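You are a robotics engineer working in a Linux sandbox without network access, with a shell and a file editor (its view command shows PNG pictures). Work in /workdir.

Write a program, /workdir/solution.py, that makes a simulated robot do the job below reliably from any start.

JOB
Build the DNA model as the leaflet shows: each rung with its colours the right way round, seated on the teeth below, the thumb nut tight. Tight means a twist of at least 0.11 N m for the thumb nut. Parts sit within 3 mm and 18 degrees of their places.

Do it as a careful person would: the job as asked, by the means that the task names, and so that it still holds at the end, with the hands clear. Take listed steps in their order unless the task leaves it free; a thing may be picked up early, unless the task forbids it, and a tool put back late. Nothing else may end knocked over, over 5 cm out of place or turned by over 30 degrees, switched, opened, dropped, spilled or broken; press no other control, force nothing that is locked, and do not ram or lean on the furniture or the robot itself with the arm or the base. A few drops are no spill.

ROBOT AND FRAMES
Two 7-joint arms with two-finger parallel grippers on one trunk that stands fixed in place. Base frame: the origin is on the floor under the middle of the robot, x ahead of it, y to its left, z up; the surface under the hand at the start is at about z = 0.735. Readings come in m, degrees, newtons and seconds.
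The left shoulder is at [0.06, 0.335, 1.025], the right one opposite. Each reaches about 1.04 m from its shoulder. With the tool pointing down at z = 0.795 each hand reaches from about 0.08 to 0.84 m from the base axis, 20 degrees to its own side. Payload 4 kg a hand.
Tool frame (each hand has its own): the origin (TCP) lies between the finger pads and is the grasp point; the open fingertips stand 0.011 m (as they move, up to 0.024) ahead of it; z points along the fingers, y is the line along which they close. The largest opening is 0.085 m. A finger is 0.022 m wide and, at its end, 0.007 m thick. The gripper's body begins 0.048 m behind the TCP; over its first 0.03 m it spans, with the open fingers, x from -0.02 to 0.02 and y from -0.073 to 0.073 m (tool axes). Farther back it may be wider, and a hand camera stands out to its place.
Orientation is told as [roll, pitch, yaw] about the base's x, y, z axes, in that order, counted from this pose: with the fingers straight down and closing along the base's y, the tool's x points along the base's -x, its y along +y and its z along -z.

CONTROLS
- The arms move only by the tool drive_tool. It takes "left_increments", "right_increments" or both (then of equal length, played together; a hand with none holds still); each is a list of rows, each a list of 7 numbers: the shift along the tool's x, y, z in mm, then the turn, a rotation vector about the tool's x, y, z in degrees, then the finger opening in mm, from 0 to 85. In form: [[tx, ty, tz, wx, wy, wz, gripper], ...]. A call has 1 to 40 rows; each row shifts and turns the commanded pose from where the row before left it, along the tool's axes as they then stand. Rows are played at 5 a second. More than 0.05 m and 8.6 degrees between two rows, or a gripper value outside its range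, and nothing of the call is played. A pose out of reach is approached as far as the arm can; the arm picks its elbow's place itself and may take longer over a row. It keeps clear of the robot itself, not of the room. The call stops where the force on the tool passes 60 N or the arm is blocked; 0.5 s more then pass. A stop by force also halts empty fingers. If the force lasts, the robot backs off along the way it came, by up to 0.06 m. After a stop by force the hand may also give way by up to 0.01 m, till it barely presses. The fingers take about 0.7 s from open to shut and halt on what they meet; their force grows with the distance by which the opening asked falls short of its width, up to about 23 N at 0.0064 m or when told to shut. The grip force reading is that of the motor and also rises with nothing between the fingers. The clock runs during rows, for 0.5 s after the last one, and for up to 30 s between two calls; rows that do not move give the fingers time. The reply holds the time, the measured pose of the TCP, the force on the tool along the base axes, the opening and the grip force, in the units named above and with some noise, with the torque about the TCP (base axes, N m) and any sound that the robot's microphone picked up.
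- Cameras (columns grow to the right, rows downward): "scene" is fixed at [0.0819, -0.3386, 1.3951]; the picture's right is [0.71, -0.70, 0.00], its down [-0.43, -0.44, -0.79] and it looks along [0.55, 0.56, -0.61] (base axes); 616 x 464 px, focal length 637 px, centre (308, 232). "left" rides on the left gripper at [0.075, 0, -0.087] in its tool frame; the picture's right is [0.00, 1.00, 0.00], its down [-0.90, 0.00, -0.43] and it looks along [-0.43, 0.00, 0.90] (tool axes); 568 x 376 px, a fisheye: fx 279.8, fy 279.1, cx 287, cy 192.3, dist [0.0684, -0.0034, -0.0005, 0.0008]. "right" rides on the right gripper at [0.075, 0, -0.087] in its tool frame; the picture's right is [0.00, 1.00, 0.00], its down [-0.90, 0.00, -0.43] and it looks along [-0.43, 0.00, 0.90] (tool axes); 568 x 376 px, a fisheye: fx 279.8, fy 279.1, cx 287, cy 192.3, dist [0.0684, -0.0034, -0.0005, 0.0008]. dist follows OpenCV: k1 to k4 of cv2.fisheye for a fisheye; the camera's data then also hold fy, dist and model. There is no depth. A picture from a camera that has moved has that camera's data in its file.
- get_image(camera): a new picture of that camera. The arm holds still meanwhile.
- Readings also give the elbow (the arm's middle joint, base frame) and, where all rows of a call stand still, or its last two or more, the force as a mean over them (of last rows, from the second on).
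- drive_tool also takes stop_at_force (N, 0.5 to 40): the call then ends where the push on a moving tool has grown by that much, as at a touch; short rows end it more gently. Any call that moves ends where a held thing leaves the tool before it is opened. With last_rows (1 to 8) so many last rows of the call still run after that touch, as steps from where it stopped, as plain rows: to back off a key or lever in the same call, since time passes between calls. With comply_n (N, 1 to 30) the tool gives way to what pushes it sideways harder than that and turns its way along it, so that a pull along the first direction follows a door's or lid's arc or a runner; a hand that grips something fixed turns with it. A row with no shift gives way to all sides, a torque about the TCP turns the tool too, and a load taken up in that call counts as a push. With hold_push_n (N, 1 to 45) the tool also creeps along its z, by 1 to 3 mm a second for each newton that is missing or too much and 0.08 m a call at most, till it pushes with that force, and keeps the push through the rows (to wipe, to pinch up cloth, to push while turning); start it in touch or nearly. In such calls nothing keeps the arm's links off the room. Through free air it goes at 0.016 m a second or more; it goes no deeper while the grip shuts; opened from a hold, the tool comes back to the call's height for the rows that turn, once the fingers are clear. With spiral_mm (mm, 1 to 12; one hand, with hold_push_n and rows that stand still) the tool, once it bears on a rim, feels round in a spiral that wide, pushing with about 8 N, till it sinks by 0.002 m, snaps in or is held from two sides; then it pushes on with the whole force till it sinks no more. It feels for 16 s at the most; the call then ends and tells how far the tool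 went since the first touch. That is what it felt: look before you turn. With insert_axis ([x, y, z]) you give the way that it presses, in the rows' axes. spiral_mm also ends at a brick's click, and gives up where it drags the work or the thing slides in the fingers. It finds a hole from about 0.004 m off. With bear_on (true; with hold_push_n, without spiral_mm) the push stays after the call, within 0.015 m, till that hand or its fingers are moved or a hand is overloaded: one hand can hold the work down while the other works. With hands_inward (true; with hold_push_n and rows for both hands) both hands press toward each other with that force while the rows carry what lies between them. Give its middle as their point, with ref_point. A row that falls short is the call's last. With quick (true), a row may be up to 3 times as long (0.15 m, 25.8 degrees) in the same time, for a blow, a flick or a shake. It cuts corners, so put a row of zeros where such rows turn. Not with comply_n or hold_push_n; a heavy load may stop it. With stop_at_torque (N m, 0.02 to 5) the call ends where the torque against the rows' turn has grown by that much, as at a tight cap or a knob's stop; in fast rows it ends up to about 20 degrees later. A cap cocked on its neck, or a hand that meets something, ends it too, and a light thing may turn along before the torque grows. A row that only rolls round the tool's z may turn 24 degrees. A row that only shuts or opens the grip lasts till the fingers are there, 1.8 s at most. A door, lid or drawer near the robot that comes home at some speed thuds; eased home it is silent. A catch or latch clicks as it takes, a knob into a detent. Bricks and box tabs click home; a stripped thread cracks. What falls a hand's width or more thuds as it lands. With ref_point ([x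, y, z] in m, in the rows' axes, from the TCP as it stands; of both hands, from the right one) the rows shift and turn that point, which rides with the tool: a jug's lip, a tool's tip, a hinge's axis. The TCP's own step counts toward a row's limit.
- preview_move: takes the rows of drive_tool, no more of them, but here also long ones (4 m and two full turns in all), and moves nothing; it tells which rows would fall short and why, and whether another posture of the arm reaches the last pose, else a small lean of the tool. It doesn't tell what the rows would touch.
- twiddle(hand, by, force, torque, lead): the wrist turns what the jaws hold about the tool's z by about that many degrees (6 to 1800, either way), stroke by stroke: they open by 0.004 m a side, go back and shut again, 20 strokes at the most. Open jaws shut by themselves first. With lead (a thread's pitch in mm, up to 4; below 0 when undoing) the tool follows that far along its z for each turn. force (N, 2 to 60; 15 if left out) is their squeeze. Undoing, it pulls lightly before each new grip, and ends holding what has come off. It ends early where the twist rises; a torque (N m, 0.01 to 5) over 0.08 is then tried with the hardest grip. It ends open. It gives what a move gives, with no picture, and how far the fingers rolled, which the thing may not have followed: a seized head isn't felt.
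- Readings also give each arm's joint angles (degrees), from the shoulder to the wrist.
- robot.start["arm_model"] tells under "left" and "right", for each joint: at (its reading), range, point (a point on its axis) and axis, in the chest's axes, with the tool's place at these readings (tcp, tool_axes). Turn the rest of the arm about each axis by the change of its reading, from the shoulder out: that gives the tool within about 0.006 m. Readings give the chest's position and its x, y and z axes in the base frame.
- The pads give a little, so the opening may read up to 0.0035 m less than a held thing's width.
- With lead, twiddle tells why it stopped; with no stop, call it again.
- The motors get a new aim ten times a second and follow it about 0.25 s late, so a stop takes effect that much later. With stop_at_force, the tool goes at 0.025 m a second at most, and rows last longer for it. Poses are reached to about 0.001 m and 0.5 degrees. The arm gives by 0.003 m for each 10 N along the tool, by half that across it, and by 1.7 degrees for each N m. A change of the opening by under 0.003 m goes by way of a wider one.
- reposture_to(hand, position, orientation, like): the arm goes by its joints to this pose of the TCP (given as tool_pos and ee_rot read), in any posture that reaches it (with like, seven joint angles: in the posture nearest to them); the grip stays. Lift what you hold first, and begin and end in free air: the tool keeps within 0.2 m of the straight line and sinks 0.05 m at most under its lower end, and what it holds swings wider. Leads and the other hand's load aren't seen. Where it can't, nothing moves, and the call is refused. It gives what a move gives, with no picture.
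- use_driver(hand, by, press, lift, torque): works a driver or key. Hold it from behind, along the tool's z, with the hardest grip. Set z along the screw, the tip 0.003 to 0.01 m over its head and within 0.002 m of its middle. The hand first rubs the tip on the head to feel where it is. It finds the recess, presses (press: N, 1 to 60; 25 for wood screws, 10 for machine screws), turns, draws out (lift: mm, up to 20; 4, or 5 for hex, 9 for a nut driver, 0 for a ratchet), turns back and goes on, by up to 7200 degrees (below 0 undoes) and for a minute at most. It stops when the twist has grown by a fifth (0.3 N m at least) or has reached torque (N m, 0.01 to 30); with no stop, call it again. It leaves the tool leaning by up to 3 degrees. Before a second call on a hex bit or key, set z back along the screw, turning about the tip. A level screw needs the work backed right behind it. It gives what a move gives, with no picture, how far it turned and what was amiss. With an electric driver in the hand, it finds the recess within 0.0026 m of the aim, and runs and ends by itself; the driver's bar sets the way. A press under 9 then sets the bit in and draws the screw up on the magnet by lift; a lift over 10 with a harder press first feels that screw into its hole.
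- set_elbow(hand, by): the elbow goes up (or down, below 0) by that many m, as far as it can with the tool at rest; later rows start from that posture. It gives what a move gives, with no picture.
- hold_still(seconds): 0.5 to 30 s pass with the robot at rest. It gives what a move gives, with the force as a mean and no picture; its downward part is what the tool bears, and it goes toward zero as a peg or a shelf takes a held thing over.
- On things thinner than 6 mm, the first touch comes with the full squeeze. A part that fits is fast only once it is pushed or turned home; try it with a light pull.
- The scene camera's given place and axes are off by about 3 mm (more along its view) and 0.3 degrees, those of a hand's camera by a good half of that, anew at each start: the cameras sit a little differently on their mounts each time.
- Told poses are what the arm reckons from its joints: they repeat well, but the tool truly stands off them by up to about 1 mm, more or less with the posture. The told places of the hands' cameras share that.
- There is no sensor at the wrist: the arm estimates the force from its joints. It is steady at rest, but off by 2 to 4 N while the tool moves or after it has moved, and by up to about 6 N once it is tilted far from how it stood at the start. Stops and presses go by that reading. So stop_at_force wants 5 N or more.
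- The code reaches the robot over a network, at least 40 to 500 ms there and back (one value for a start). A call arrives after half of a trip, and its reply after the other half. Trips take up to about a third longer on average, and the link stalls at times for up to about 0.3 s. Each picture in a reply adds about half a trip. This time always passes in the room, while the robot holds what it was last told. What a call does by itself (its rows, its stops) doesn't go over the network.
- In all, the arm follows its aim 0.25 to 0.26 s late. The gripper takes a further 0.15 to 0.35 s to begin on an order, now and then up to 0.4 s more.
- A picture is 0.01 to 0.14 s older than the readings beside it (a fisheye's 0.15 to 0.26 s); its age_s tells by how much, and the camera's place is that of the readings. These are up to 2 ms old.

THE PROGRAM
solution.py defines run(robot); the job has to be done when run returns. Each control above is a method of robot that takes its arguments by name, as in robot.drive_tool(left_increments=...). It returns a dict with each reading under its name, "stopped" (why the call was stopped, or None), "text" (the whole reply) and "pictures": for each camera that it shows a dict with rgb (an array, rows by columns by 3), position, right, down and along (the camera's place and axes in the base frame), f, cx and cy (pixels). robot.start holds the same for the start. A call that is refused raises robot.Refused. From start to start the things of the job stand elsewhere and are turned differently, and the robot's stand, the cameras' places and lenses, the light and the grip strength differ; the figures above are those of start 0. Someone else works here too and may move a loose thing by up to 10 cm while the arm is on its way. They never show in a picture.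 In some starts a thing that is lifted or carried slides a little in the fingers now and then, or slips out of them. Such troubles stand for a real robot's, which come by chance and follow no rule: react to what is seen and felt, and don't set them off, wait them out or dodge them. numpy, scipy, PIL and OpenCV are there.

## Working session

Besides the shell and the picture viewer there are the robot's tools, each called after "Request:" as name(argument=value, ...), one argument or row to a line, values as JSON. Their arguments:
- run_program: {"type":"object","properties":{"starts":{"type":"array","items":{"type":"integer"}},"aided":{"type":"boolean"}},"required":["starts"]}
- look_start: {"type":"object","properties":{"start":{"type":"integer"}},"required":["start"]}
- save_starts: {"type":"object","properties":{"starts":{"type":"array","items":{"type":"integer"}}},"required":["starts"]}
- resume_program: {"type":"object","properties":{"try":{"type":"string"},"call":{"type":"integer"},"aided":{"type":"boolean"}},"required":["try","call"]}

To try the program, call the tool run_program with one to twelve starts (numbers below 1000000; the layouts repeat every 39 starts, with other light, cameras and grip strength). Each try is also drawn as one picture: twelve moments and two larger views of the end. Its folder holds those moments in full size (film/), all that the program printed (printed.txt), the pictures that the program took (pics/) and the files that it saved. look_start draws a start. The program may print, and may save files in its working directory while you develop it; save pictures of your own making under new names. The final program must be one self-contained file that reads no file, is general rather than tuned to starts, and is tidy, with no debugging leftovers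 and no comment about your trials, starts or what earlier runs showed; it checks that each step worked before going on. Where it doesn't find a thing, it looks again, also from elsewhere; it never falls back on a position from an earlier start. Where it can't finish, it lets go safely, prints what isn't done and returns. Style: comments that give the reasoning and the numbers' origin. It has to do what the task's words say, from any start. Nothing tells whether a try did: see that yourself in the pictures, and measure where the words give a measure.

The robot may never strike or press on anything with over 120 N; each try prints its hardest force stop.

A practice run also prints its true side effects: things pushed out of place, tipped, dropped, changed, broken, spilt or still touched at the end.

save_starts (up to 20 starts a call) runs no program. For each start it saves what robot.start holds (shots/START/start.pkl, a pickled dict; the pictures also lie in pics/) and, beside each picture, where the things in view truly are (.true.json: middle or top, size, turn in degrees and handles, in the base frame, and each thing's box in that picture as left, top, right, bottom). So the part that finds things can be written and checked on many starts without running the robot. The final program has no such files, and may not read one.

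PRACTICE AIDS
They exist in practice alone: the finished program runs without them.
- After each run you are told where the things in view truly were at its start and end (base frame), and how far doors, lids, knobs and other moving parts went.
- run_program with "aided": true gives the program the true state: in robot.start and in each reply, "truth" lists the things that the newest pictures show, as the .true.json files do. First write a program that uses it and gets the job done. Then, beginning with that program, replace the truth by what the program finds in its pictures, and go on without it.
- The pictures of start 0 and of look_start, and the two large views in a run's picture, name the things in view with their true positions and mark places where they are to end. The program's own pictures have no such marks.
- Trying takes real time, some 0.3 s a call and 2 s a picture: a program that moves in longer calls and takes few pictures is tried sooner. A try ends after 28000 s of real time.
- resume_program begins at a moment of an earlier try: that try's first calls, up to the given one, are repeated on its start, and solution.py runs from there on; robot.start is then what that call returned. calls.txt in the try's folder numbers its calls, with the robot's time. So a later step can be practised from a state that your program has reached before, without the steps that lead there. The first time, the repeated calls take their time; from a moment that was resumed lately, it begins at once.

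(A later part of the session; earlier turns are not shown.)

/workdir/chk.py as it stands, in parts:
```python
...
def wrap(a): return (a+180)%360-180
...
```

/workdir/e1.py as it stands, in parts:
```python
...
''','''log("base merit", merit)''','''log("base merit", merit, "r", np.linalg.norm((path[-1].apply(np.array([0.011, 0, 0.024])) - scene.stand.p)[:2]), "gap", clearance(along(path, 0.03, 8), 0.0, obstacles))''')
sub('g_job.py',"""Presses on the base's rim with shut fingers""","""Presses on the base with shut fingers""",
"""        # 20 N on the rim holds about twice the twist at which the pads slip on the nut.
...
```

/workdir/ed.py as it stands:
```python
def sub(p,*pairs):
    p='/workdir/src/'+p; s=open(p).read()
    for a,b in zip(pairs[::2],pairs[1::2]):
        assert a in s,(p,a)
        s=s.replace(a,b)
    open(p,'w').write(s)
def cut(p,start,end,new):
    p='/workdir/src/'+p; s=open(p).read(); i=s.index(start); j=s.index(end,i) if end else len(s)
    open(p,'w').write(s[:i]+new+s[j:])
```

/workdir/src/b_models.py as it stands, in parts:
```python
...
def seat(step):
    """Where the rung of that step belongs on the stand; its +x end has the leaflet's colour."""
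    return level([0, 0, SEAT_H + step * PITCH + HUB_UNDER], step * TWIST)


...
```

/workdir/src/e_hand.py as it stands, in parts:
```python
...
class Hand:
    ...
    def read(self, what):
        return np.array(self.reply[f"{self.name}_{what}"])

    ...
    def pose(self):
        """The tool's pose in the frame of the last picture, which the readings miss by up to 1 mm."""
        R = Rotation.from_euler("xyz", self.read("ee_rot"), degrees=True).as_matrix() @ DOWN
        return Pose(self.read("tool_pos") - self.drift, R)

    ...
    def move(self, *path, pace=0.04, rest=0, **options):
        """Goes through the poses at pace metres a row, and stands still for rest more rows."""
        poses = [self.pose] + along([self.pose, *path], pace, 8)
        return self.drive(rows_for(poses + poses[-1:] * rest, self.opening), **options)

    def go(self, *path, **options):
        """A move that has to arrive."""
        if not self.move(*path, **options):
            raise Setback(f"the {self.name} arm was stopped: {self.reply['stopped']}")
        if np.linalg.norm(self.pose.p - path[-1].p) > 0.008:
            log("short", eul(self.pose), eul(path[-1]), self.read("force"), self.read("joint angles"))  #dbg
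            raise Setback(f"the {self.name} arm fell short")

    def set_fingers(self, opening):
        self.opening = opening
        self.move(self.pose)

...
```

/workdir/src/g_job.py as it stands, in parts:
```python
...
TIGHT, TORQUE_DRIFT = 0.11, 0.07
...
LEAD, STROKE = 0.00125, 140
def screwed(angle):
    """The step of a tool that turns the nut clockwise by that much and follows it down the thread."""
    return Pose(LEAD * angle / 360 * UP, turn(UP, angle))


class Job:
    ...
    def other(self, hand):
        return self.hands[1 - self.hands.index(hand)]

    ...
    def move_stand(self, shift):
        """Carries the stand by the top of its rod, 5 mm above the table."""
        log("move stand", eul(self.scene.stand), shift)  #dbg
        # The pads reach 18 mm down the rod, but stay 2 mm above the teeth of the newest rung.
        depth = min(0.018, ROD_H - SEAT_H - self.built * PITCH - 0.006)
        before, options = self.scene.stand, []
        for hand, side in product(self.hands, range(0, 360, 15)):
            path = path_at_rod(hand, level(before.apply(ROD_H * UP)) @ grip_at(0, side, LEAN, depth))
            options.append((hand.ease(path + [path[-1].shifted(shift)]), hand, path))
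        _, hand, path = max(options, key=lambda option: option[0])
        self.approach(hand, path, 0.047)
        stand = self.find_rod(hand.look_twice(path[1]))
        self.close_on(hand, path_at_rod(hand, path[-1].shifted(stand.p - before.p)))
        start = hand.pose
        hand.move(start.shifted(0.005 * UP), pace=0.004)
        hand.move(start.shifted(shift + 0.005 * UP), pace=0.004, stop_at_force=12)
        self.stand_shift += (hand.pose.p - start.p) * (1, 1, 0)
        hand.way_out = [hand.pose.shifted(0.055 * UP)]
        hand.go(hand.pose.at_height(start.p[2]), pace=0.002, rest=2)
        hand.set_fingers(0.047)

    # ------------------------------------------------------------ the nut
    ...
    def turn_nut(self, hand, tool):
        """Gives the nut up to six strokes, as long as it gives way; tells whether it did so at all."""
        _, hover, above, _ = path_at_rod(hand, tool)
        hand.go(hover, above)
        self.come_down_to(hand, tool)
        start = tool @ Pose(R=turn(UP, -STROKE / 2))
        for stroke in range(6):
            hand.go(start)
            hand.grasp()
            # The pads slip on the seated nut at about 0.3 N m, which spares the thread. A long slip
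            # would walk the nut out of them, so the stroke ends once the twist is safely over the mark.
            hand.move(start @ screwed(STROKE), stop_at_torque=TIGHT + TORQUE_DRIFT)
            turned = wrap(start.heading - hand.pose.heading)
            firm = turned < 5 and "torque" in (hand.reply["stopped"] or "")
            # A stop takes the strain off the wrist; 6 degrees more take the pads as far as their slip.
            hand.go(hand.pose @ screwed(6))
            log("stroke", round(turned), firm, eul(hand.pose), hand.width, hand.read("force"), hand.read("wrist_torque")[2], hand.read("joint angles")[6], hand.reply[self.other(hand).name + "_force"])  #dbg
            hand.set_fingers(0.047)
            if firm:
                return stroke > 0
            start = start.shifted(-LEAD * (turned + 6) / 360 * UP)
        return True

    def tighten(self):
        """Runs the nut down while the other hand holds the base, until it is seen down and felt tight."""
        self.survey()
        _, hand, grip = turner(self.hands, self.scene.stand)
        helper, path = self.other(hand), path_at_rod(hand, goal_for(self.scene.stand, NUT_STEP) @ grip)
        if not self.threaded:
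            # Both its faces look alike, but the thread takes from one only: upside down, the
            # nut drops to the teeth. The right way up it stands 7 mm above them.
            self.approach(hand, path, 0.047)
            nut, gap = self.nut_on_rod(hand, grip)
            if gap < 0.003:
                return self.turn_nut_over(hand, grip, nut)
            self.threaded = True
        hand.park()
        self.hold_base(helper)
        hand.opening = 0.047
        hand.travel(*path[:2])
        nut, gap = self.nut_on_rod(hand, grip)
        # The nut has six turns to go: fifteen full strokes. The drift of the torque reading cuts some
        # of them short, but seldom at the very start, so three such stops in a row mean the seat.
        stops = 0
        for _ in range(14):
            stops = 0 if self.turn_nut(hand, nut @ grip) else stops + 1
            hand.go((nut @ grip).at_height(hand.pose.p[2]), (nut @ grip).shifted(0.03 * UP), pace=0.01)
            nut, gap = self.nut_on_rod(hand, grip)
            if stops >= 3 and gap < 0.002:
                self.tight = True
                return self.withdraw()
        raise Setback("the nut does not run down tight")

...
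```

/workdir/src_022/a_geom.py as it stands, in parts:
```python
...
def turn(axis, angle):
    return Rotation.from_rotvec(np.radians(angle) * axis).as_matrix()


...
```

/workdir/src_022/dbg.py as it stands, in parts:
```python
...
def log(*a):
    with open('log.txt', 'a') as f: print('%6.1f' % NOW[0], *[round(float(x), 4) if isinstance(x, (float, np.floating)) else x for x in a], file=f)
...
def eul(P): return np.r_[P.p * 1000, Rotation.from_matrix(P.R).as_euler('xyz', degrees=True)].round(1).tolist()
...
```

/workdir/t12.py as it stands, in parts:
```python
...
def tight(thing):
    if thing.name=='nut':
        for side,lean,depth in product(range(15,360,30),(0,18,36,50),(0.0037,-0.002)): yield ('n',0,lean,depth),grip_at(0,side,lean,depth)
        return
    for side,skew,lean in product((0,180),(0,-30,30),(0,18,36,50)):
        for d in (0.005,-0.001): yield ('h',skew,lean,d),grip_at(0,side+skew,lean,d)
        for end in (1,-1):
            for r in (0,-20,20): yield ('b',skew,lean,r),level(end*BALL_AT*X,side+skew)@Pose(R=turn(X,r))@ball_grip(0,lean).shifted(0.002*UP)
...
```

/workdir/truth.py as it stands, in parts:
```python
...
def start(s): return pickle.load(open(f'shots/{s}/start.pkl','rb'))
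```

```bash
cd /workdir && grep -vE "stroke|nut [0-9]|rod [0-9]" runs/028_start2/log.txt | cut -c1-190 | head -80; grep -E "stopped" runs/028_start2/log.txt | cut -c1-60
```

```text
   0.0 === step 11 round 0 cpu 1
   4.7 cal left [149. 133. 103.] [ 0.6288 -0.5593  0.7298]
   8.9 park left True [-57.7   4.6 -15.8 105.    1.   70.5 157.6]
  12.4 cal right [176. 154. 119.] [-1.139   0.8495 -2.6713]
  17.2 park right True [-51.2  -3.5 -22.4 112.6  -1.5  70.6 163.2]
  32.6 park left True [-107.1   22.2  -85.5  104.1   23.    75.3  131.6]
  44.0 survey 6 [571.5, 144.6, 735.0, 0.0, 0.0, -20.5] yrryrrryryyn
  44.0 way right FERRY 0.52 [692.1, -164.3, 746.1, 19.5, -2.9, 119.0] [7.9, 7.9, 22.2, 180.0, 36.0, 45.0]
  61.1 examine 8 nut [691.6, -163.6, 746.7, 19.9, 9.5, 62.9] 0 0.8 [-0.5  0.7  0.6] TRUE thumb nut d=[-1.4, 1.4, -0.3] yaw 2.0 tilt 22
  61.1 grip False [-0.0, 11.2, 22.2, 180.0, 36.0, 90.0]
  68.0 closed 0.0299 35.9 [-0.7  0.8  0.7]
  70.9 set down [374.0, 150.0, 742.2, 0.0, 0.0, -120.0] [383.7, 144.4, 764.4, 180.0, 36.0, -30.0]
  70.9 carry low
  87.3 down [0.3, 0.5, -0.6, -0.2, 0.3, -0.1] [-2.3 -0.9 -0.8]
  90.7 === step 11 round 1 cpu 11
  98.6 park right True [  2.9  -4.7  27.6 113.4   2.3  70.8 -25.1]
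  98.6 repostured [-102.4   31.2 -108.9  111.9   29.7   80.5  -64. ] [299.7, -449.1, 1029.7, -179.9, 0.0, -49.2] None
 120.5 park left True [-106.3   29.8  -93.3  103.9   30.3   79.4  122.5]
 135.3 survey 14 [571.9, 144.2, 735.0, 0.0, 0.0, -20.3] yrryryrrryyn
 135.3 way left direct 0.8 [373.2, 150.3, 742.3, 0.3, 0.5, 0.0] [0.0, 0.0, 20.3, 180.0, 0.0, 0.0]
 149.0 park right True [ -83.7   54.2 -122.7  111.8   43.7  100.9   77. ]
 163.1 examine 16 nut [375.5, 149.5, 741.0, 0.3, -0.9, -0.0] 0 0.84 [ 2.4 -0.8 -1.4] TRUE thumb nut d=[0.5, 0.5, -1.0] yaw -180.0 tilt 0
 163.1 grip True [0.0, 0.0, 20.3, 180.0, 0.0, 0.0]
 171.3 closed 0.0299 36.1 [-1.9  0.8  1.3]
 174.4 carry low
 185.6 in hand 18 [0.1, -0.0, -0.1, 0.0, -0.2, -0.0] 0.62 TRUE helix sta d=[18.8, 34.9, 133.0] yaw -20.0 tilt 0
 185.6 SETBACK the part slipped
 186.9 stopped left stopped in row 1 (left hand): the held thing left the tool; the commanded pose is now the measured one [591.2, 176.7, 995.2, 180.0, 0.1, -30.2] [-0.9 -2.4  1.6]
 186.9 === step 11 round 2 cpu 21
 208.2 park left True [ -99.5   47.2 -108.6  103.9   43.9   93.6  102.8]
 219.4 survey 24 [571.8, 144.3, 735.0, 0.0, 0.0, -20.2] rrryyyryrryn
 233.2 park right True [ -83.5   54.3 -122.9  111.7   43.8  101.2   77.7]
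 244.2 SETBACK the nut is not to be seen on the rod
 249.6 park left True [-94.6   9.8 -59.  104.5   8.5  70.5  10.7]
 249.6 === step 11 round 3 cpu 30
 267.8 park left True [ -99.9   47.7 -109.2  104.1   44.2   93.6  102.3]
 278.9 survey 32 [571.6, 144.5, 735.0, 0.0, 0.0, -19.8] yryrryrrryyn
 278.9 way left direct 0.8 [348.4, -77.5, 741.9, 0.5, 0.5, 0.0] [0.0, 0.0, 20.3, 180.0, 0.0, 0.0]
 294.4 park right True [ -83.5   54.4 -123.1  112.2   44.1  100.8   77. ]
 308.9 examine 34 nut [350.3, -78.4, 741.4, 0.5, -0.8, 0.0] 0 0.86 [ 1.9 -0.9 -0.5] TRUE thumb nut d=[0.3, -0.4, -0.6] yaw -81.0 tilt 0
 308.9 grip True [0.0, 0.0, 20.3, 180.0, 0.0, 0.0]
 316.9 closed 0.0296 35.6 [-2.5  0.9  1.8]
 319.7 carry low
 332.3 in hand 36 [-0.1, 0.1, -0.1, -0.0, -0.0, 0.0] 0.98 TRUE thumb nut d=[0.2, -0.5, -0.2] yaw -110.0 tilt 1
 338.3 poke [0. 0. 0.] [ 0.1 -0.1 -7.3] [-2.6  0.5  2.9]
 341.2 === step 11 round 4 cpu 42
 362.2 park left True [ -99.    48.1 -109.4  104.1   44.9   94.2  101.7]
 374.1 survey 42 [571.6, 144.3, 735.0, 0.0, 0.0, -20.4] rryyryryrryn
 387.0 park right True [ -83.3   54.5 -123.2  112.1   43.8  101.2   76.9]
 402.7 park left True [-96.1  10.  -60.4 104.3   8.7  70.8  10.7]
 402.7 base merit 1.015 r 0.044 gap 0.0142
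 422.9 hold base [582.4, 95.4, 780.3, 180.0, 36.0, -80.0] [ 0.6 -0.2  0.4] [-6.5 -5.3 19.8]
 440.9 closed 0.0299 35.7 [-3.3 -1.7  1.5]
 455.4 closed 0.0299 35.7 [-3.5  0.8  4.1]
 469.1 closed 0.0296 35.8 [-1.1 -2.   0.2]
 483.0 closed 0.0292 35.5 [-0.3 -3.4  2.7]
 497.4 closed 0.0292 35.6 [-1.3 -2.3  2.2]
 511.5 closed 0.0296 36.4 [-1.9 -3.4  0.5]
 536.4 closed 0.0296 35.9 [-3.5 -1.6  2.7]
 549.3 closed 0.0299 35.7 [-4.4  1.1  2.7]
 562.2 closed 0.0299 36.4 [-3.1  2.5  0.1]
 575.7 closed 0.0299 36.1 [-4.5  2.7  4. ]
 590.0 closed 0.0296 35.5 [-1.1 -2.   1.2]
 603.6 closed 0.0292 35.8 [-1.  -2.3  3.3]
 628.0 closed 0.0292 35.7 [-4.1 -0.5  2.8]
 641.4 closed 0.0296 36.2 [-4.2  0.5  2.4]
 654.2 closed 0.0296 36.0 [-4.6  0.4  2.3]
 658.2 stopped left stopped in row 16 (left hand): the torque grew by the amount asked; the commanded pose is now the measured one [574.0, 143.6, 964.1, 179.6, 0.1, -73.1] [-1.7 -2.5  0.3]
 666.5 closed 0.0299 35.4 [-5.5 -0.2  0.3]
 667.6 stopped left stopped in row 2 (left hand): the torque grew by the amount asked; the commanded pose is now the measured one [574.5, 144.9, 962.2, -179.9, -0.1, 38.3] [-2.  -1.1 -0.6]
 686.2 closed 0.0299 35.5 [-4.6 -0.5  2.2]
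 687.4 stopped left stopped in row 2 (left hand): the torque grew by the amount asked; the commanded pose is now the measured one [574.1, 145.1, 964.0, -179.9, 0.1, 35.5] [-1.3 -2.1  0.3]
 705.4 closed 0.0299 35.4 [-5.4  0.1  2.5]
 706.5 stopped left stopped in row 3 (left hand): the torque grew by the amount asked; the commanded pose is now the measured one [575.3, 145.8, 964.4, -179.6, 0.1, 34.4] [-1.5 -2.2  1.9]
 711.6 closed 0.0299 35.7 [-4.1 -0.3  1.6]
 712.8 stopped left stopped in row 2 (left hand): the torque grew by the amount asked; the commanded pose is now the measured one [574.2, 145.1, 963.5, -179.8, 0.0, 35.7] [-3.3  0.3  2.2]
 730.7 closed 0.0299 35.9 [-4.2  0.3  2.3]
 731.8 stopped left stopped in row 2 (left hand): the torque grew by the amount asked; the commanded pose is now the measured one [575.3, 145.7, 964.0, 180.0, 0.0, 38.8] [-1.  -0.1  0.8]
 750.0 closed 0.0299 35.7 [-1.9  1.2  3.3]
 751.1 stopped left stopped in row 2 (left hand): the torque grew by the amount asked; the commanded pose is now the measured one [575.3, 145.1, 964.4, 179.8, -0.1, 37.7] [-2.8  0.2  2.4]
 186.9 stopped left stopped in row 1 (left hand): the held t
 658.2 stopped left stopped in row 16 (left hand): the torqu
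 667.6 stopped left stopped in row 2 (left hand): the torque
 687.4 stopped left stopped in row 2 (left hand): the torque
 706.5 stopped left stopped in row 3 (left hand): the torque
 712.8 stopped left stopped in row 2 (left hand): the torque
 731.8 stopped left stopped in row 2 (left hand): the torque
 751.1 stopped left stopped in row 2 (left hand): the torque
 770.6 stopped left stopped in row 2 (left hand): the torque
```

```bash
cd /workdir && cat > e2.py <<'E'
from ed import *
cut('g_job.py','            # The pads slip on the seated nut at about','            hand.set_fingers(0.047)\n            if firm:','''            # On the seated nut the pads slip, at 0.2 to 0.7 N m. A long slip would walk the
            # nut out of them, so the stroke ends once the twist is safely over the mark.
            hand.move(start @ screwed(STROKE), stop_at_torque=TIGHT + TORQUE_DRIFT)
            turned = wrap(start.heading - hand.pose.heading)
            firm = turned < 8 and "torque" in (hand.reply["stopped"] or "")
            if firm:
                # A stop takes the wrist back a little, and the nut with it; so the last touch is a plain turn.
                hand.go(hand.pose @ screwed(10))
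            log("stroke", round(turned), firm, eul(hand.pose), hand.width, hand.read("force"), hand.read("wrist_torque")[2], hand.read("joint angles")[6], hand.reply[self.other(hand).name + "_force"])  #dbg
''')
sub('g_job.py','(turned + 6) / 360','turned / 360','stops >= 3 and','stops >= 2 and',
'''        # The nut has six turns to go: fifteen full strokes. The drift of the torque reading cuts some
        # of them short, but seldom at the very start, so three such stops in a row mean the seat.
''','''        # The nut has six turns to go: sixteen full strokes. The drift of the torque reading cuts some of
        # them short, but hardly ever at the very start. A nut that is down and twice does not give is tight.
''')
E
PYTHONPATH=. python e2.py && sed -n '/def hold_base/,/# -----.*rounds/p' src/g_job.py && python mk.py
```

```text
    def hold_base(self, hand):
        """Presses on the base with shut fingers; the light stand would else turn with the nut."""
        entry, out, over, tool = way_to_base(self.scene, hand)
        hand.opening = 0
        hand.travel(entry, out, then=[tool])
        hand.way_out = [over, out, entry]
        hand.go(over, pace=0.01, stop_at_force=12)
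        hand.go(tool.shifted(-0.002 * UP), pace=0.002)
        # A twist of 0.3 N m on the nut takes about 6 N of friction out here; a push of 20 N gives that.
        hand.move(hand.pose, rest=6, hold_push_n=20, bear_on=True, insert_axis=(-UP @ tool.R).tolist())
        log("hold base", eul(tool), ((hand.pose.p - tool.p) * 1000).round(1), hand.read("force"))  #dbg
        if hand.pose.p[2] < tool.p[2] - 0.003:
            raise Setback("the holding hand missed the stand's base")

    def nut_on_rod(self, hand, grip):
        """Looks at the nut on the stud; returns its pose, and how far it still is from the teeth."""
        goal = goal_for(self.scene.stand, NUT_STEP)
        views = hand.look_twice(path_at_rod(hand, goal @ grip)[1])
        pose, found = fit(views, NUT_PARTS, goal.shifted(0.004 * UP), (0.002, 0.002, 0.005, 1, 1, 0))
        if found < 0.5:
            # Once in the thread it cannot have come off; then it is the stand that has moved.
            self.on_rod = self.threaded
            raise Setback("the nut is not to be seen on the rod")
        for view in views:
            view.hide(placed(NUT_PARTS, pose))
        gap = pose.p[2] - goal_for(self.find_rod(views), NUT_STEP).p[2]
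        log("nut", COUNT[0], eul(pose), round(found, 2), "gap", round(gap * 1000, 1), [(t["name"][:5], t["centre"], t["yaw"]) for t in TRUTH[0] or [] if t["centre"][2] > 0.92 or "stand" in t["name"]])  #dbg
        return level(pose.p), gap

    def turn_nut(self, hand, tool):
        """Gives the nut up to six strokes, as long as it gives way; tells whether it did so at all."""
        _, hover, above, _ = path_at_rod(hand, tool)
        hand.go(hover, above)
        self.come_down_to(hand, tool)
        start = tool @ Pose(R=turn(UP, -STROKE / 2))
        for stroke in range(6):
            hand.go(start)
            hand.grasp()
            # On the seated nut the pads slip, at 0.2 to 0.7 N m. A long slip would walk the
            # nut out of them, so the stroke ends once the twist is safely over the mark.
            hand.move(start @ screwed(STROKE), stop_at_torque=TIGHT + TORQUE_DRIFT)
            turned = wrap(start.heading - hand.pose.heading)
            firm = turned < 8 and "torque" in (hand.reply["stopped"] or "")
            if firm:
                # A stop takes the wrist back a little, and the nut with it; so the last touch is a plain turn.
                hand.go(hand.pose @ screwed(10))
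            log("stroke", round(turned), firm, eul(hand.pose), hand.width, hand.read("force"), hand.read("wrist_torque")[2], hand.read("joint angles")[6], hand.reply[self.other(hand).name + "_force"])  #dbg
            hand.set_fingers(0.047)
            if firm:
                return stroke > 0
            start = start.shifted(-LEAD * turned / 360 * UP)
        return True

    def tighten(self):
        """Runs the nut down while the other hand holds the base, until it is seen down and felt tight."""
        self.survey()
        _, hand, grip = turner(self.hands, self.scene.stand)
        helper, path = self.other(hand), path_at_rod(hand, goal_for(self.scene.stand, NUT_STEP) @ grip)
        if not self.threaded:
            # Both its faces look alike, but the thread takes from one only: upside down, the
            # nut drops to the teeth. The right way up it stands 7 mm above them.
            self.approach(hand, path, 0.047)
            nut, gap = self.nut_on_rod(hand, grip)
            if gap < 0.003:
                return self.turn_nut_over(hand, grip, nut)
            self.threaded = True
        hand.park()
        self.hold_base(helper)
        hand.opening = 0.047
        hand.travel(*path[:2])
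        nut, gap = self.nut_on_rod(hand, grip)
        # The nut has six turns to go: sixteen full strokes. The drift of the torque reading cuts some of
        # them short, but hardly ever at the very start. A nut that is down and twice does not give is tight.
        stops = 0
        for _ in range(14):
            stops = 0 if self.turn_nut(hand, nut @ grip) else stops + 1
            hand.go((nut @ grip).at_height(hand.pose.p[2]), (nut @ grip).shifted(0.03 * UP), pace=0.01)
            nut, gap = self.nut_on_rod(hand, grip)
            if stops >= 2 and gap < 0.002:
                self.tight = True
                return self.withdraw()
        raise Setback("the nut does not run down tight")

    # ------------------------------------------------------------ rounds
1957 lines
```

Request:
run_program(
  starts=[350,337,335,333,325,318,320,322,327,328,331,345],
  aided=true,
)

```text
start 350: the program ran to its end; ended at 1959 s after 955 calls; force stops 0; side effects: none; picture: runs/029_start350/film.png
truly, at the start (base frame, m): helix stand middle [0.568, 0.085, 0.842], turned -66.0 degrees; green and red rung middle [0.54, 0.382, 0.761], turned -90.0 degrees; blue and yellow rung middle [0.705, 0.47, 0.745], turned 143.0 degrees; green and red rung middle [0.639, -0.084, 0.761], turned -85.0 degrees; blue and yellow rung middle [0.54, 0.258, 0.761], turned -90.0 degrees; blue and yellow rung middle [0.766, 0.244, 0.748], turned -158.0 degrees; green and red rung middle [0.672, -0.206, 0.753], turned 98.0 degrees; blue and yellow rung middle [0.625, 0.382, 0.761], turned -90.0 degrees; green and red rung middle [0.555, -0.09, 0.761], turned -85.0 degrees; green and red rung middle [0.724, -0.077, 0.761], turned -85.0 degrees; blue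 and yellow rung middle [0.625, 0.258, 0.761], turned -90.0 degrees; green and red rung middle [0.559, -0.251, 0.753], turned 130.0 degrees; thumb nut middle [0.734, -0.201, 0.758], turned -85.0 degrees; rung board middle [0.644, -0.146, 0.747], turned -85.0 degrees; folded blue t-shirt middle [0.625, -0.467, 0.766], turned -89.0 degrees; folded green t-shirt middle [0.628, -0.463, 0.745], turned -91.0 degrees
truly, at the end (base frame, m): helix stand middle [0.572, 0.086, 0.842], turned -68.0 degrees; green and red rung middle [0.572, 0.086, 0.807], turned -178.0 degrees; blue and yellow rung middle [0.572, 0.086, 0.866], turned 138.0 degrees; green and red rung middle [0.572, 0.086, 0.777], turned -68.0 degrees; blue and yellow rung middle [0.572, 0.086, 0.792], turned -33.0 degrees; blue and yellow rung middle [0.572, 0.086, 0.836], turned -110.0 degrees; green and red rung middle [0.572, 0.085, 0.926], turned -85.0 degrees; blue and yellow rung middle [0.572, 0.086, 0.822], turned -144.0 degrees; green and red rung middle [0.572, 0.085, 0.881], turned -9.0 degrees; green and red rung middle [0.572, 0.086, 0.896], turned 26.0 degrees; blue and yellow rung middle [0.572, 0.085, 0.911], turned -120.0 degrees; green and red rung middle [0.572, 0.086, 0.851], turned 104.0 degrees; thumb nut middle [0.572, 0.086, 0.943], turned -141.0 degrees; folded blue t-shirt middle [0.625, -0.467, 0.766], turned -89.0 degrees; folded green t-shirt middle [0.628, -0.463, 0.745], turned -91.0 degrees

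start 337: the program ran to its end; ended at 1659 s after 930 calls; force stops 0; side effects: none; picture: runs/029_start337/film.png
truly, at the start (base frame, m): helix stand middle [0.442, 0.084, 0.842], turned 39.0 degrees; green and red rung middle [0.49, 0.401, 0.761], turned -93.0 degrees; blue and yellow rung middle [0.671, 0.434, 0.753], turned -17.0 degrees; green and red rung middle [0.591, -0.089, 0.761], turned -97.0 degrees; blue and yellow rung middle [0.483, 0.277, 0.761], turned -93.0 degrees; blue and yellow rung middle [0.653, 0.268, 0.761], turned -93.0 degrees; green and red rung middle [0.576, -0.213, 0.761], turned -97.0 degrees; blue and yellow rung middle [0.575, 0.396, 0.761], turned -93.0 degrees; green and red rung middle [0.507, -0.079, 0.761], turned -97.0 degrees; green and red rung middle [0.675, -0.1, 0.761], turned -97.0 degrees; blue and yellow rung middle [0.568, 0.272, 0.761], turned -93.0 degrees; green and red rung middle [0.492, -0.202, 0.761], turned -97.0 degrees; thumb nut middle [0.649, -0.204, 0.754], turned 124.0 degrees; folded blue t-shirt middle [0.576, -0.467, 0.766], turned -89.0 degrees; rung board middle [0.584, -0.151, 0.747], turned -97.0 degrees; folded green t-shirt middle [0.578, -0.463, 0.745], turned -91.0 degrees
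truly, at the end (base frame, m): helix stand middle [0.44, 0.085, 0.842], turned 40.0 degrees; green and red rung middle [0.441, 0.084, 0.926], turned 24.0 degrees; blue and yellow rung middle [0.441, 0.084, 0.911], turned -11.0 degrees; green and red rung middle [0.441, 0.084, 0.881], turned 101.0 degrees; blue and yellow rung middle [0.441, 0.084, 0.836], turned -2.0 degrees; blue and yellow rung middle [0.441, 0.084, 0.866], turned -114.0 degrees; green and red rung middle [0.441, 0.084, 0.896], turned 135.0 degrees; blue and yellow rung middle [0.441, 0.085, 0.792], turned 74.0 degrees; green and red rung middle [0.44, 0.085, 0.777], turned 40.0 degrees; green and red rung middle [0.441, 0.084, 0.851], turned -148.0 degrees; blue and yellow rung middle [0.441, 0.085, 0.821], turned -37.0 degrees; green and red rung middle [0.441, 0.085, 0.807], turned -71.0 degrees; thumb nut middle [0.44, 0.085, 0.943], turned 164.0 degrees; folded blue t-shirt middle [0.576, -0.467, 0.766], turned -89.0 degrees; folded green t-shirt middle [0.578, -0.463, 0.745], turned -91.0 degrees

start 335: the program ran to its end; ended at 3162 s after 1656 calls; force stops 0; side effects: none; picture: runs/029_start335/film.png
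truly, at the start (base frame, m): helix stand middle [0.726, 0.238, 0.842], turned 124.0 degrees; green and red rung middle [0.522, 0.553, 0.753], turned -99.0 degrees; blue and yellow rung middle [0.701, 0.632, 0.745], turned 131.0 degrees; green and red rung middle [0.628, 0.059, 0.761], turned -90.0 degrees; blue and yellow rung middle [0.54, 0.408, 0.761], turned -90.0 degrees; blue and yellow rung middle [0.71, 0.408, 0.761], turned -90.0 degrees; green and red rung middle [0.67, -0.068, 0.753], turned -90.0 degrees; blue and yellow rung middle [0.625, 0.532, 0.761], turned -90.0 degrees; green and red rung middle [0.445, 0.097, 0.745], turned -144.0 degrees; green and red rung middle [0.713, 0.059, 0.761], turned -90.0 degrees; blue and yellow rung middle [0.625, 0.408, 0.761], turned -90.0 degrees; green and red rung middle [0.499, -0.088, 0.748], turned 134.0 degrees; thumb nut middle [0.713, -0.065, 0.758], turned -90.0 degrees; folded blue t-shirt middle [0.626, -0.317, 0.766], turned -89.0 degrees; folded green t-shirt middle [0.628, -0.313, 0.745], turned -91.0 degrees; rung board middle [0.628, -0.003, 0.747], turned -90.0 degrees
truly, at the end (base frame, m): helix stand middle [0.711, 0.228, 0.842], turned 124.0 degrees; green and red rung middle [0.711, 0.228, 0.807], turned 12.0 degrees; blue and yellow rung middle [0.711, 0.228, 0.911], turned 74.0 degrees; green and red rung middle [0.711, 0.228, 0.851], turned -65.0 degrees; blue and yellow rung middle [0.711, 0.228, 0.792], turned 158.0 degrees; blue and yellow rung middle [0.711, 0.228, 0.866], turned -31.0 degrees; green and red rung middle [0.711, 0.228, 0.926], turned 109.0 degrees; blue and yellow rung middle [0.711, 0.228, 0.836], turned 81.0 degrees; green and red rung middle [0.711, 0.228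, 0.777], turned 124.0 degrees; green and red rung middle [0.711, 0.228, 0.896], turned -141.0 degrees; blue and yellow rung middle [0.711, 0.228, 0.821], turned 47.0 degrees; green and red rung middle [0.711, 0.228, 0.881], turned -176.0 degrees; thumb nut middle [0.711, 0.228, 0.943], turned -106.0 degrees; folded blue t-shirt middle [0.626, -0.317, 0.766], turned -89.0 degrees; rung board middle [0.625, 0.47, 0.747], turned -90.0 degrees

start 333: the program ran to its end; ended at 2114 s after 1177 calls; force stops 0; side effects: none; picture: runs/029_start333/film.png
truly, at the start (base frame, m): helix stand middle [0.478, 0.251, 0.842], turned 156.0 degrees; green and red rung middle [0.46, 0.543, 0.752], turned -179.0 degrees; blue and yellow rung middle [0.656, 0.611, 0.746], turned -159.0 degrees; green and red rung middle [0.575, 0.072, 0.761], turned -90.0 degrees; blue and yellow rung middle [0.49, 0.408, 0.761], turned -90.0 degrees; blue and yellow rung middle [0.66, 0.408, 0.761], turned -90.0 degrees; green and red rung middle [0.575, -0.052, 0.761], turned -90.0 degrees; blue and yellow rung middle [0.575, 0.532, 0.761], turned -90.0 degrees; green and red rung middle [0.49, 0.072, 0.761], turned -90.0 degrees; green and red rung middle [0.728, 0.09, 0.745], turned -59.0 degrees; blue and yellow rung middle [0.575, 0.408, 0.761], turned -90.0 degrees; green and red rung middle [0.49, -0.052, 0.761], turned -90.0 degrees; thumb nut middle [0.71, -0.076, 0.742], turned -43.0 degrees; rung board middle [0.575, 0.01, 0.747], turned -90.0 degrees; rung board middle [0.575, 0.47, 0.747], turned -90.0 degrees; folded blue t-shirt middle [0.575, -0.317, 0.766], turned -89.0 degrees
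truly, at the end (base frame, m): helix stand middle [0.458, 0.263, 0.842], turned 156.0 degrees; green and red rung middle [0.459, 0.263, 0.926], turned 141.0 degrees; blue and yellow rung middle [0.458, 0.262, 0.911], turned 107.0 degrees; green and red rung middle [0.459, 0.263, 0.807], turned 45.0 degrees; blue and yellow rung middle [0.459, 0.263, 0.822], turned 80.0 degrees; blue and yellow rung middle [0.459, 0.263, 0.836], turned 115.0 degrees; green and red rung middle [0.459, 0.263, 0.777], turned 157.0 degrees; blue and yellow rung middle [0.459, 0.263, 0.792], turned -169.0 degrees; green and red rung middle [0.459, 0.263, 0.851], turned -31.0 degrees; green and red rung middle [0.459, 0.263, 0.881], turned -141.0 degrees; blue and yellow rung middle [0.458, 0.263, 0.866], turned 4.0 degrees; green and red rung middle [0.459, 0.263, 0.896], turned -106.0 degrees; thumb nut middle [0.458, 0.263, 0.943], turned -43.0 degrees; folded blue t-shirt middle [0.575, -0.317, 0.766], turned -89.0 degrees; rung board middle [0.575, 0.47, 0.747], turned -90.0 degrees; folded green t-shirt middle [0.578, -0.313, 0.745], turned -91.0 degrees

start 325: the program ran to its end; ended at 2602 s after 1251 calls; force stops 0; side effects: none; picture: runs/029_start325/film.png
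truly, at the start (base frame, m): helix stand middle [0.521, 0.079, 0.842], turned -117.0 degrees; green and red rung middle [0.547, 0.409, 0.753], turned 119.0 degrees; blue and yellow rung middle [0.777, 0.368, 0.745], turned -77.0 degrees; green and red rung middle [0.625, -0.078, 0.761], turned -90.0 degrees; blue and yellow rung middle [0.54, 0.258, 0.761], turned -90.0 degrees; blue and yellow rung middle [0.776, 0.241, 0.748], turned 158.0 degrees; green and red rung middle [0.639, -0.187, 0.753], turned 135.0 degrees; blue and yellow rung middle [0.625, 0.382, 0.761], turned -90.0 degrees; green and red rung middle [0.54, -0.078, 0.761], turned -90.0 degrees; green and red rung middle [0.773, -0.09, 0.745], turned 59.0 degrees; blue and yellow rung middle [0.625, 0.258, 0.761], turned -90.0 degrees; green and red rung middle [0.521, -0.225, 0.753], turned 85.0 degrees; thumb nut middle [0.751, -0.234, 0.747], turned -46.0 degrees; rung board middle [0.625, -0.14, 0.747], turned -90.0 degrees; rung board middle [0.625, 0.32, 0.747], turned -90.0 degrees; folded blue t-shirt middle [0.626, -0.467, 0.766], turned -89.0 degrees
truly, at the end (base frame, m): helix stand middle [0.523, 0.08, 0.842], turned -119.0 degrees; green and red rung middle [0.523, 0.08, 0.881], turned -56.0 degrees; blue and yellow rung middle [0.523, 0.08, 0.911], turned -168.0 degrees; green and red rung middle [0.523, 0.08, 0.777], turned -119.0 degrees; blue and yellow rung middle [0.523, 0.08, 0.836], turned -159.0 degrees; blue and yellow rung middle [0.523, 0.08, 0.821], turned 166.0 degrees; green and red rung middle [0.523, 0.08, 0.926], turned -134.0 degrees; blue and yellow rung middle [0.523, 0.08, 0.792], turned -84.0 degrees; green and red rung middle [0.523, 0.08, 0.807],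 turned 131.0 degrees; green and red rung middle [0.523, 0.08, 0.896], turned -22.0 degrees; blue and yellow rung middle [0.523, 0.08, 0.866], turned 91.0 degrees; green and red rung middle [0.523, 0.08, 0.851], turned 56.0 degrees; thumb nut middle [0.523, 0.08, 0.943], turned 164.0 degrees; folded blue t-shirt middle [0.626, -0.467, 0.766], turned -89.0 degrees; folded green t-shirt middle [0.628, -0.463, 0.745], turned -91.0 degrees

start 318: the program ran to its end; ended at 1915 s after 1016 calls; force stops 0; side effects: none; picture: runs/029_start318/film.png
truly, at the start (base frame, m): helix stand middle [0.621, 0.093, 0.842], turned -171.0 degrees; green and red rung middle [0.54, 0.382, 0.761], turned -90.0 degrees; blue and yellow rung middle [0.708, 0.461, 0.746], turned -163.0 degrees; green and red rung middle [0.625, -0.078, 0.761], turned -90.0 degrees; blue and yellow rung middle [0.54, 0.258, 0.761], turned -90.0 degrees; blue and yellow rung middle [0.791, 0.244, 0.745], turned -83.0 degrees; green and red rung middle [0.625, -0.202, 0.761], turned -90.0 degrees; blue and yellow rung middle [0.625, 0.382, 0.761], turned -90.0 degrees; green and red rung middle [0.469, -0.07, 0.745], turned -121.0 degrees; green and red rung middle [0.744, -0.079, 0.752], turned -153.0 degrees; blue and yellow rung middle [0.625, 0.258, 0.761], turned -90.0 degrees; green and red rung middle [0.457, -0.201, 0.745], turned -25.0 degrees; thumb nut middle [0.71, -0.202, 0.758], turned -90.0 degrees; rung board middle [0.625, 0.32, 0.747], turned -90.0 degrees; folded blue t-shirt middle [0.626, -0.467, 0.766], turned -89.0 degrees; rung board middle [0.625, -0.14, 0.747], turned -90.0 degrees
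truly, at the end (base frame, m): helix stand middle [0.622, 0.095, 0.842], turned -172.0 degrees; green and red rung middle [0.622, 0.095, 0.806], turned 77.0 degrees; blue and yellow rung middle [0.622, 0.095, 0.866], turned 35.0 degrees; green and red rung middle [0.622, 0.095, 0.896], turned -77.0 degrees; blue and yellow rung middle [0.622, 0.095, 0.821], turned 112.0 degrees; blue and yellow rung middle [0.622, 0.095, 0.911], turned 137.0 degrees; green and red rung middle [0.622, 0.095, 0.881], turned -111.0 degrees; blue and yellow rung middle [0.622, 0.095, 0.791], turned -138.0 degrees; green and red rung middle [0.622, 0.095, 0.851], turned 0.0 degrees; green and red rung middle [0.622, 0.095, 0.926], turned 171.0 degrees; blue and yellow rung middle [0.622, 0.095, 0.836], turned 146.0 degrees; green and red rung middle [0.622, 0.095, 0.776], turned -172.0 degrees; thumb nut middle [0.622, 0.095, 0.943], turned -60.0 degrees; folded blue t-shirt middle [0.626, -0.467, 0.766], turned -89.0 degrees; folded green t-shirt middle [0.628, -0.463, 0.745], turned -91.0 degrees

start 320: the program ran to its end; ended at 2360 s after 1250 calls; force stops 0; side effects: none; picture: runs/029_start320/film.png
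truly, at the start (base frame, m): helix stand middle [0.679, 0.137, 0.842], turned -12.0 degrees; green and red rung middle [0.54, 0.432, 0.761], turned -90.0 degrees; blue and yellow rung middle [0.725, 0.442, 0.756], turned -37.0 degrees; green and red rung middle [0.625, -0.028, 0.761], turned -90.0 degrees; blue and yellow rung middle [0.54, 0.308, 0.761], turned -90.0 degrees; blue and yellow rung middle [0.795, 0.295, 0.745], turned 110.0 degrees; green and red rung middle [0.626, -0.121, 0.753], turned 0.0 degrees; blue and yellow rung middle [0.625, 0.432, 0.761], turned -90.0 degrees; green and red rung middle [0.497, -0.019, 0.748], turned 42.0 degrees; green and red rung middle [0.761, -0.04, 0.748], turned -149.0 degrees; blue and yellow rung middle [0.625, 0.308, 0.761], turned -90.0 degrees; green and red rung middle [0.494, -0.206, 0.745], turned -86.0 degrees; thumb nut middle [0.73, -0.197, 0.75], turned -131.0 degrees; rung board middle [0.625, -0.09, 0.747], turned -90.0 degrees; folded blue t-shirt middle [0.626, -0.417, 0.766], turned -89.0 degrees; folded green t-shirt middle [0.628, -0.413, 0.745], turned -91.0 degrees
truly, at the end (base frame, m): helix stand middle [0.689, 0.143, 0.842], turned -23.0 degrees; green and red rung middle [0.69, 0.143, 0.777], turned -23.0 degrees; blue and yellow rung middle [0.69, 0.143, 0.866], turned -175.0 degrees; green and red rung middle [0.69, 0.143, 0.806], turned -133.0 degrees; blue and yellow rung middle [0.69, 0.143, 0.791], turned 12.0 degrees; blue and yellow rung middle [0.69, 0.143, 0.911], turned -72.0 degrees; green and red rung middle [0.69, 0.143, 0.926], turned -38.0 degrees; blue and yellow rung middle [0.689, 0.143, 0.836], turned -64.0 degrees; green and red rung middle [0.69, 0.143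, 0.881], turned 40.0 degrees; green and red rung middle [0.69, 0.143, 0.896], turned 74.0 degrees; blue and yellow rung middle [0.69, 0.143, 0.821], turned -99.0 degrees; green and red rung middle [0.69, 0.143, 0.851], turned 150.0 degrees; thumb nut middle [0.689, 0.143, 0.943], turned -86.0 degrees; folded blue t-shirt middle [0.626, -0.417, 0.766], turned -89.0 degrees; folded green t-shirt middle [0.628, -0.413, 0.745], turned -91.0 degrees

start 322: the program ran to its end; ended at 1832 s after 945 calls; force stops 0; side effects: none; picture: runs/029_start322/film.png
truly, at the start (base frame, m): helix stand middle [0.545, 0.196, 0.842], turned 160.0 degrees; green and red rung middle [0.49, 0.502, 0.761], turned -93.0 degrees; blue and yellow rung middle [0.671, 0.532, 0.753], turned 101.0 degrees; green and red rung middle [0.571, 0.013, 0.761], turned -87.0 degrees; blue and yellow rung middle [0.485, 0.378, 0.761], turned -93.0 degrees; blue and yellow rung middle [0.729, 0.341, 0.745], turned 92.0 degrees; green and red rung middle [0.576, -0.111, 0.761], turned -87.0 degrees; blue and yellow rung middle [0.575, 0.498, 0.761], turned -93.0 degrees; green and red rung middle [0.486, 0.009, 0.761], turned -87.0 degrees; green and red rung middle [0.656, 0.017, 0.761], turned -87.0 degrees; blue and yellow rung middle [0.57, 0.374, 0.761], turned -93.0 degrees; green and red rung middle [0.476, -0.132, 0.753], turned -12.0 degrees; thumb nut middle [0.713, -0.138, 0.742], turned 154.0 degrees; rung board middle [0.573, -0.049, 0.747], turned -87.0 degrees; folded blue t-shirt middle [0.575, -0.367, 0.766], turned -89.0 degrees; rung board middle [0.572, 0.436, 0.747], turned -93.0 degrees
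truly, at the end (base frame, m): helix stand middle [0.545, 0.196, 0.842], turned 160.0 degrees; green and red rung middle [0.545, 0.196, 0.777], turned 160.0 degrees; blue and yellow rung middle [0.545, 0.196, 0.866], turned 9.0 degrees; green and red rung middle [0.545, 0.196, 0.881], turned -137.0 degrees; blue and yellow rung middle [0.545, 0.196, 0.821], turned 85.0 degrees; blue and yellow rung middle [0.545, 0.196, 0.911], turned 110.0 degrees; green and red rung middle [0.545, 0.196, 0.807], turned 50.0 degrees; blue and yellow rung middle [0.545, 0.196, 0.792], turned -166.0 degrees; green and red rung middle [0.545, 0.196, 0.896], turned -104.0 degrees; green and red rung middle [0.545, 0.196, 0.851], turned -25.0 degrees; blue and yellow rung middle [0.545, 0.196, 0.836], turned 120.0 degrees; green and red rung middle [0.545, 0.196, 0.926], turned 145.0 degrees; thumb nut middle [0.545, 0.196, 0.942], turned 40.0 degrees; folded blue t-shirt middle [0.575, -0.367, 0.766], turned -89.0 degrees; folded green t-shirt middle [0.578, -0.363, 0.745], turned -91.0 degrees; rung board middle [0.572, 0.436, 0.747], turned -93.0 degrees

start 327: the program ran to its end; ended at 1643 s after 927 calls; force stops 0; side effects: none; picture: runs/029_start327/film.png
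truly, at the start (base frame, m): helix stand middle [0.503, 0.146, 0.842], turned -113.0 degrees; green and red rung middle [0.484, 0.447, 0.761], turned -89.0 degrees; blue and yellow rung middle [0.654, 0.449, 0.761], turned -89.0 degrees; green and red rung middle [0.603, -0.039, 0.761], turned -90.0 degrees; blue and yellow rung middle [0.485, 0.323, 0.761], turned -89.0 degrees; blue and yellow rung middle [0.732, 0.298, 0.745], turned 145.0 degrees; green and red rung middle [0.603, -0.163, 0.761], turned -90.0 degrees; blue and yellow rung middle [0.569, 0.448, 0.761], turned -89.0 degrees; green and red rung middle [0.403, -0.001, 0.745], turned -143.0 degrees; green and red rung middle [0.688, -0.039, 0.761], turned -90.0 degrees; blue and yellow rung middle [0.57, 0.324, 0.761], turned -89.0 degrees; green and red rung middle [0.502, -0.199, 0.753], turned 145.0 degrees; thumb nut middle [0.688, -0.163, 0.758], turned -90.0 degrees; folded blue t-shirt middle [0.576, -0.417, 0.766], turned -89.0 degrees; folded green t-shirt middle [0.578, -0.413, 0.745], turned -91.0 degrees; rung board middle [0.603, -0.101, 0.747], turned -90.0 degrees
truly, at the end (base frame, m): helix stand middle [0.505, 0.144, 0.842], turned -115.0 degrees; green and red rung middle [0.505, 0.143, 0.806], turned 136.0 degrees; blue and yellow rung middle [0.505, 0.143, 0.836], turned -155.0 degrees; green and red rung middle [0.505, 0.143, 0.851], turned 59.0 degrees; blue and yellow rung middle [0.505, 0.143, 0.791], turned -80.0 degrees; blue and yellow rung middle [0.505, 0.143, 0.911], turned -165.0 degrees; green and red rung middle [0.505, 0.144, 0.881], turned -54.0 degrees; blue and yellow rung middle [0.505, 0.143, 0.821], turned 171.0 degrees; green and red rung middle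 [0.505, 0.143, 0.926], turned -131.0 degrees; green and red rung middle [0.505, 0.143, 0.776], turned -115.0 degrees; blue and yellow rung middle [0.505, 0.143, 0.866], turned 93.0 degrees; green and red rung middle [0.505, 0.143, 0.896], turned -19.0 degrees; thumb nut middle [0.505, 0.144, 0.943], turned -63.0 degrees; folded blue t-shirt middle [0.576, -0.417, 0.766], turned -89.0 degrees; folded green t-shirt middle [0.578, -0.413, 0.745], turned -91.0 degrees; rung board middle [0.569, 0.386, 0.747], turned -89.0 degrees

start 328: the program ran to its end; ended at 2860 s after 1359 calls; force stops 0; side effects: dna knob on the floor; picture: runs/029_start328/film.png
truly, at the start (base frame, m): helix stand middle [0.506, 0.207, 0.842], turned 73.0 degrees; green and red rung middle [0.483, 0.489, 0.761], turned -88.0 degrees; blue and yellow rung middle [0.653, 0.495, 0.761], turned -88.0 degrees; green and red rung middle [0.586, 0.007, 0.761], turned -97.0 degrees; blue and yellow rung middle [0.462, 0.359, 0.753], turned -133.0 degrees; blue and yellow rung middle [0.682, 0.372, 0.753], turned -53.0 degrees; green and red rung middle [0.572, -0.116, 0.761], turned -97.0 degrees; blue and yellow rung middle [0.568, 0.492, 0.761], turned -88.0 degrees; green and red rung middle [0.502, 0.017, 0.761], turned -97.0 degrees; green and red rung middle [0.671, -0.003, 0.761], turned -97.0 degrees; blue and yellow rung middle [0.573, 0.368, 0.761], turned -88.0 degrees; green and red rung middle [0.487, -0.106, 0.761], turned -97.0 degrees; thumb nut middle [0.697, -0.146, 0.746], turned -158.0 degrees; rung board middle [0.579, -0.054, 0.747], turned -97.0 degrees; rung board middle [0.571, 0.43, 0.747], turned -88.0 degrees; folded blue t-shirt middle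 [0.576, -0.367, 0.766], turned -89.0 degrees
truly, at the end (base frame, m): helix stand middle [0.507, 0.207, 0.842], turned 73.0 degrees; green and red rung middle [0.507, 0.207, 0.776], turned 73.0 degrees; blue and yellow rung middle [0.506, 0.207, 0.821], turned -3.0 degrees; green and red rung middle [0.507, 0.207, 0.806], turned -38.0 degrees; blue and yellow rung middle [0.507, 0.207, 0.866], turned -79.0 degrees; blue and yellow rung middle [0.507, 0.207, 0.911], turned 25.0 degrees; green and red rung middle [0.507, 0.207, 0.896], turned 170.0 degrees; blue and yellow rung middle [0.507, 0.207, 0.791], turned 108.0 degrees; green and red rung middle [0.507, 0.207, 0.881], turned 136.0 degrees; green and red rung middle [0.506, 0.207, 0.926], turned 61.0 degrees; blue and yellow rung middle [0.506, 0.207, 0.836], turned 32.0 degrees; green and red rung middle [0.506, 0.207, 0.851], turned -114.0 degrees; folded blue t-shirt middle [0.576, -0.367, 0.766], turned -89.0 degrees; folded green t-shirt middle [0.578, -0.363, 0.745], turned -91.0 degrees; rung board middle [0.571, 0.43, 0.747], turned -88.0 degrees
Not done: 11 of 11 rungs are on and the nut is not tight, because the next part is not to be seen.

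start 331: the program ran to its end; ended at 2215 s after 1197 calls; force stops 0; side effects: none; picture: runs/029_start331/film.png
truly, at the start (base frame, m): helix stand middle [0.421, 0.201, 0.842], turned -168.0 degrees; green and red rung middle [0.49, 0.482, 0.761], turned -90.0 degrees; blue and yellow rung middle [0.66, 0.52, 0.753], turned 114.0 degrees; green and red rung middle [0.575, 0.022, 0.761], turned -90.0 degrees; blue and yellow rung middle [0.49, 0.358, 0.761], turned -90.0 degrees; blue and yellow rung middle [0.66, 0.358, 0.761], turned -90.0 degrees; green and red rung middle [0.643, -0.082, 0.753], turned 33.0 degrees; blue and yellow rung middle [0.597, 0.474, 0.753], turned -93.0 degrees; green and red rung middle [0.49, 0.022, 0.761], turned -90.0 degrees; green and red rung middle [0.66, 0.022, 0.761], turned -90.0 degrees; blue and yellow rung middle [0.575, 0.358, 0.761], turned -90.0 degrees; green and red rung middle [0.48, -0.153, 0.753], turned -118.0 degrees; thumb nut middle [0.733, -0.141, 0.742], turned -157.0 degrees; rung board middle [0.575, -0.04, 0.747], turned -90.0 degrees; folded blue t-shirt middle [0.576, -0.367, 0.766], turned -89.0 degrees; folded green t-shirt middle [0.578, -0.363, 0.745], turned -91.0 degrees
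truly, at the end (base frame, m): helix stand middle [0.422, 0.202, 0.842], turned -169.0 degrees; green and red rung middle [0.422, 0.202, 0.851], turned 7.0 degrees; blue and yellow rung middle [0.422, 0.202, 0.866], turned 42.0 degrees; green and red rung middle [0.422, 0.202, 0.807], turned 82.0 degrees; blue and yellow rung middle [0.422, 0.202, 0.822], turned 117.0 degrees; green and red rung middle [0.422, 0.202, 0.896], turned -72.0 degrees; blue and yellow rung middle [0.422, 0.202, 0.911], turned 143.0 degrees; green and red rung middle [0.422, 0.202, 0.926], turned 178.0 degrees; green and red rung middle [0.422, 0.202, 0.777], turned -168.0 degrees; blue and yellow rung middle [0.422, 0.202, 0.836], turned 152.0 degrees; green and red rung middle [0.422, 0.202, 0.881], turned -105.0 degrees; thumb nut middle [0.422, 0.202, 0.943], turned -179.0 degrees; folded blue t-shirt middle [0.576, -0.367, 0.766], turned -89.0 degrees; folded green t-shirt middle [0.578, -0.363, 0.745], turned -91.0 degrees; rung board middle [0.575, 0.42, 0.747], turned -90.0 degrees

start 345: the program ran to its end; ended at 1882 s after 962 calls; force stops 0; side effects: none; picture: runs/029_start345/film.png
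truly, at the start (base frame, m): helix stand middle [0.551, 0.037, 0.842], turned -58.0 degrees; green and red rung middle [0.562, 0.354, 0.753], turned -32.0 degrees; blue and yellow rung middle [0.758, 0.393, 0.753], turned -5.0 degrees; green and red rung middle [0.675, -0.128, 0.761], turned -90.0 degrees; blue and yellow rung middle [0.575, 0.235, 0.761], turned -94.0 degrees; blue and yellow rung middle [0.744, 0.222, 0.761], turned -94.0 degrees; green and red rung middle [0.675, -0.252, 0.761], turned -90.0 degrees; blue and yellow rung middle [0.669, 0.352, 0.761], turned -94.0 degrees; green and red rung middle [0.59, -0.128, 0.761], turned -90.0 degrees; green and red rung middle [0.76, -0.128, 0.761], turned -90.0 degrees; blue and yellow rung middle [0.66, 0.229, 0.761], turned -94.0 degrees; green and red rung middle [0.57, -0.262, 0.753], turned 65.0 degrees; thumb nut middle [0.827, -0.32, 0.742], turned 152.0 degrees; folded blue t-shirt middle [0.676, -0.517, 0.766], turned -89.0 degrees; folded green t-shirt middle [0.679, -0.513, 0.745], turned -91.0 degrees; rung board middle [0.675, -0.19, 0.747], turned -90.0 degrees
truly, at the end (base frame, m): helix stand middle [0.553, 0.037, 0.842], turned -59.0 degrees; green and red rung middle [0.554, 0.037, 0.896], turned 39.0 degrees; blue and yellow rung middle [0.554, 0.037, 0.866], turned 150.0 degrees; green and red rung middle [0.553, 0.037, 0.807], turned -170.0 degrees; blue and yellow rung middle [0.553, 0.037, 0.792], turned -24.0 degrees; blue and yellow rung middle [0.554, 0.037, 0.911], turned -106.0 degrees; green and red rung middle [0.553, 0.037, 0.777], turned -58.0 degrees; blue and yellow rung middle [0.553, 0.037, 0.821], turned -135.0 degrees; green and red rung middle [0.554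, 0.037, 0.881], turned 4.0 degrees; green and red rung middle [0.554, 0.037, 0.926], turned -71.0 degrees; blue and yellow rung middle [0.554, 0.037, 0.836], turned -100.0 degrees; green and red rung middle [0.554, 0.037, 0.851], turned 115.0 degrees; thumb nut middle [0.553, 0.037, 0.943], turned 109.0 degrees
```

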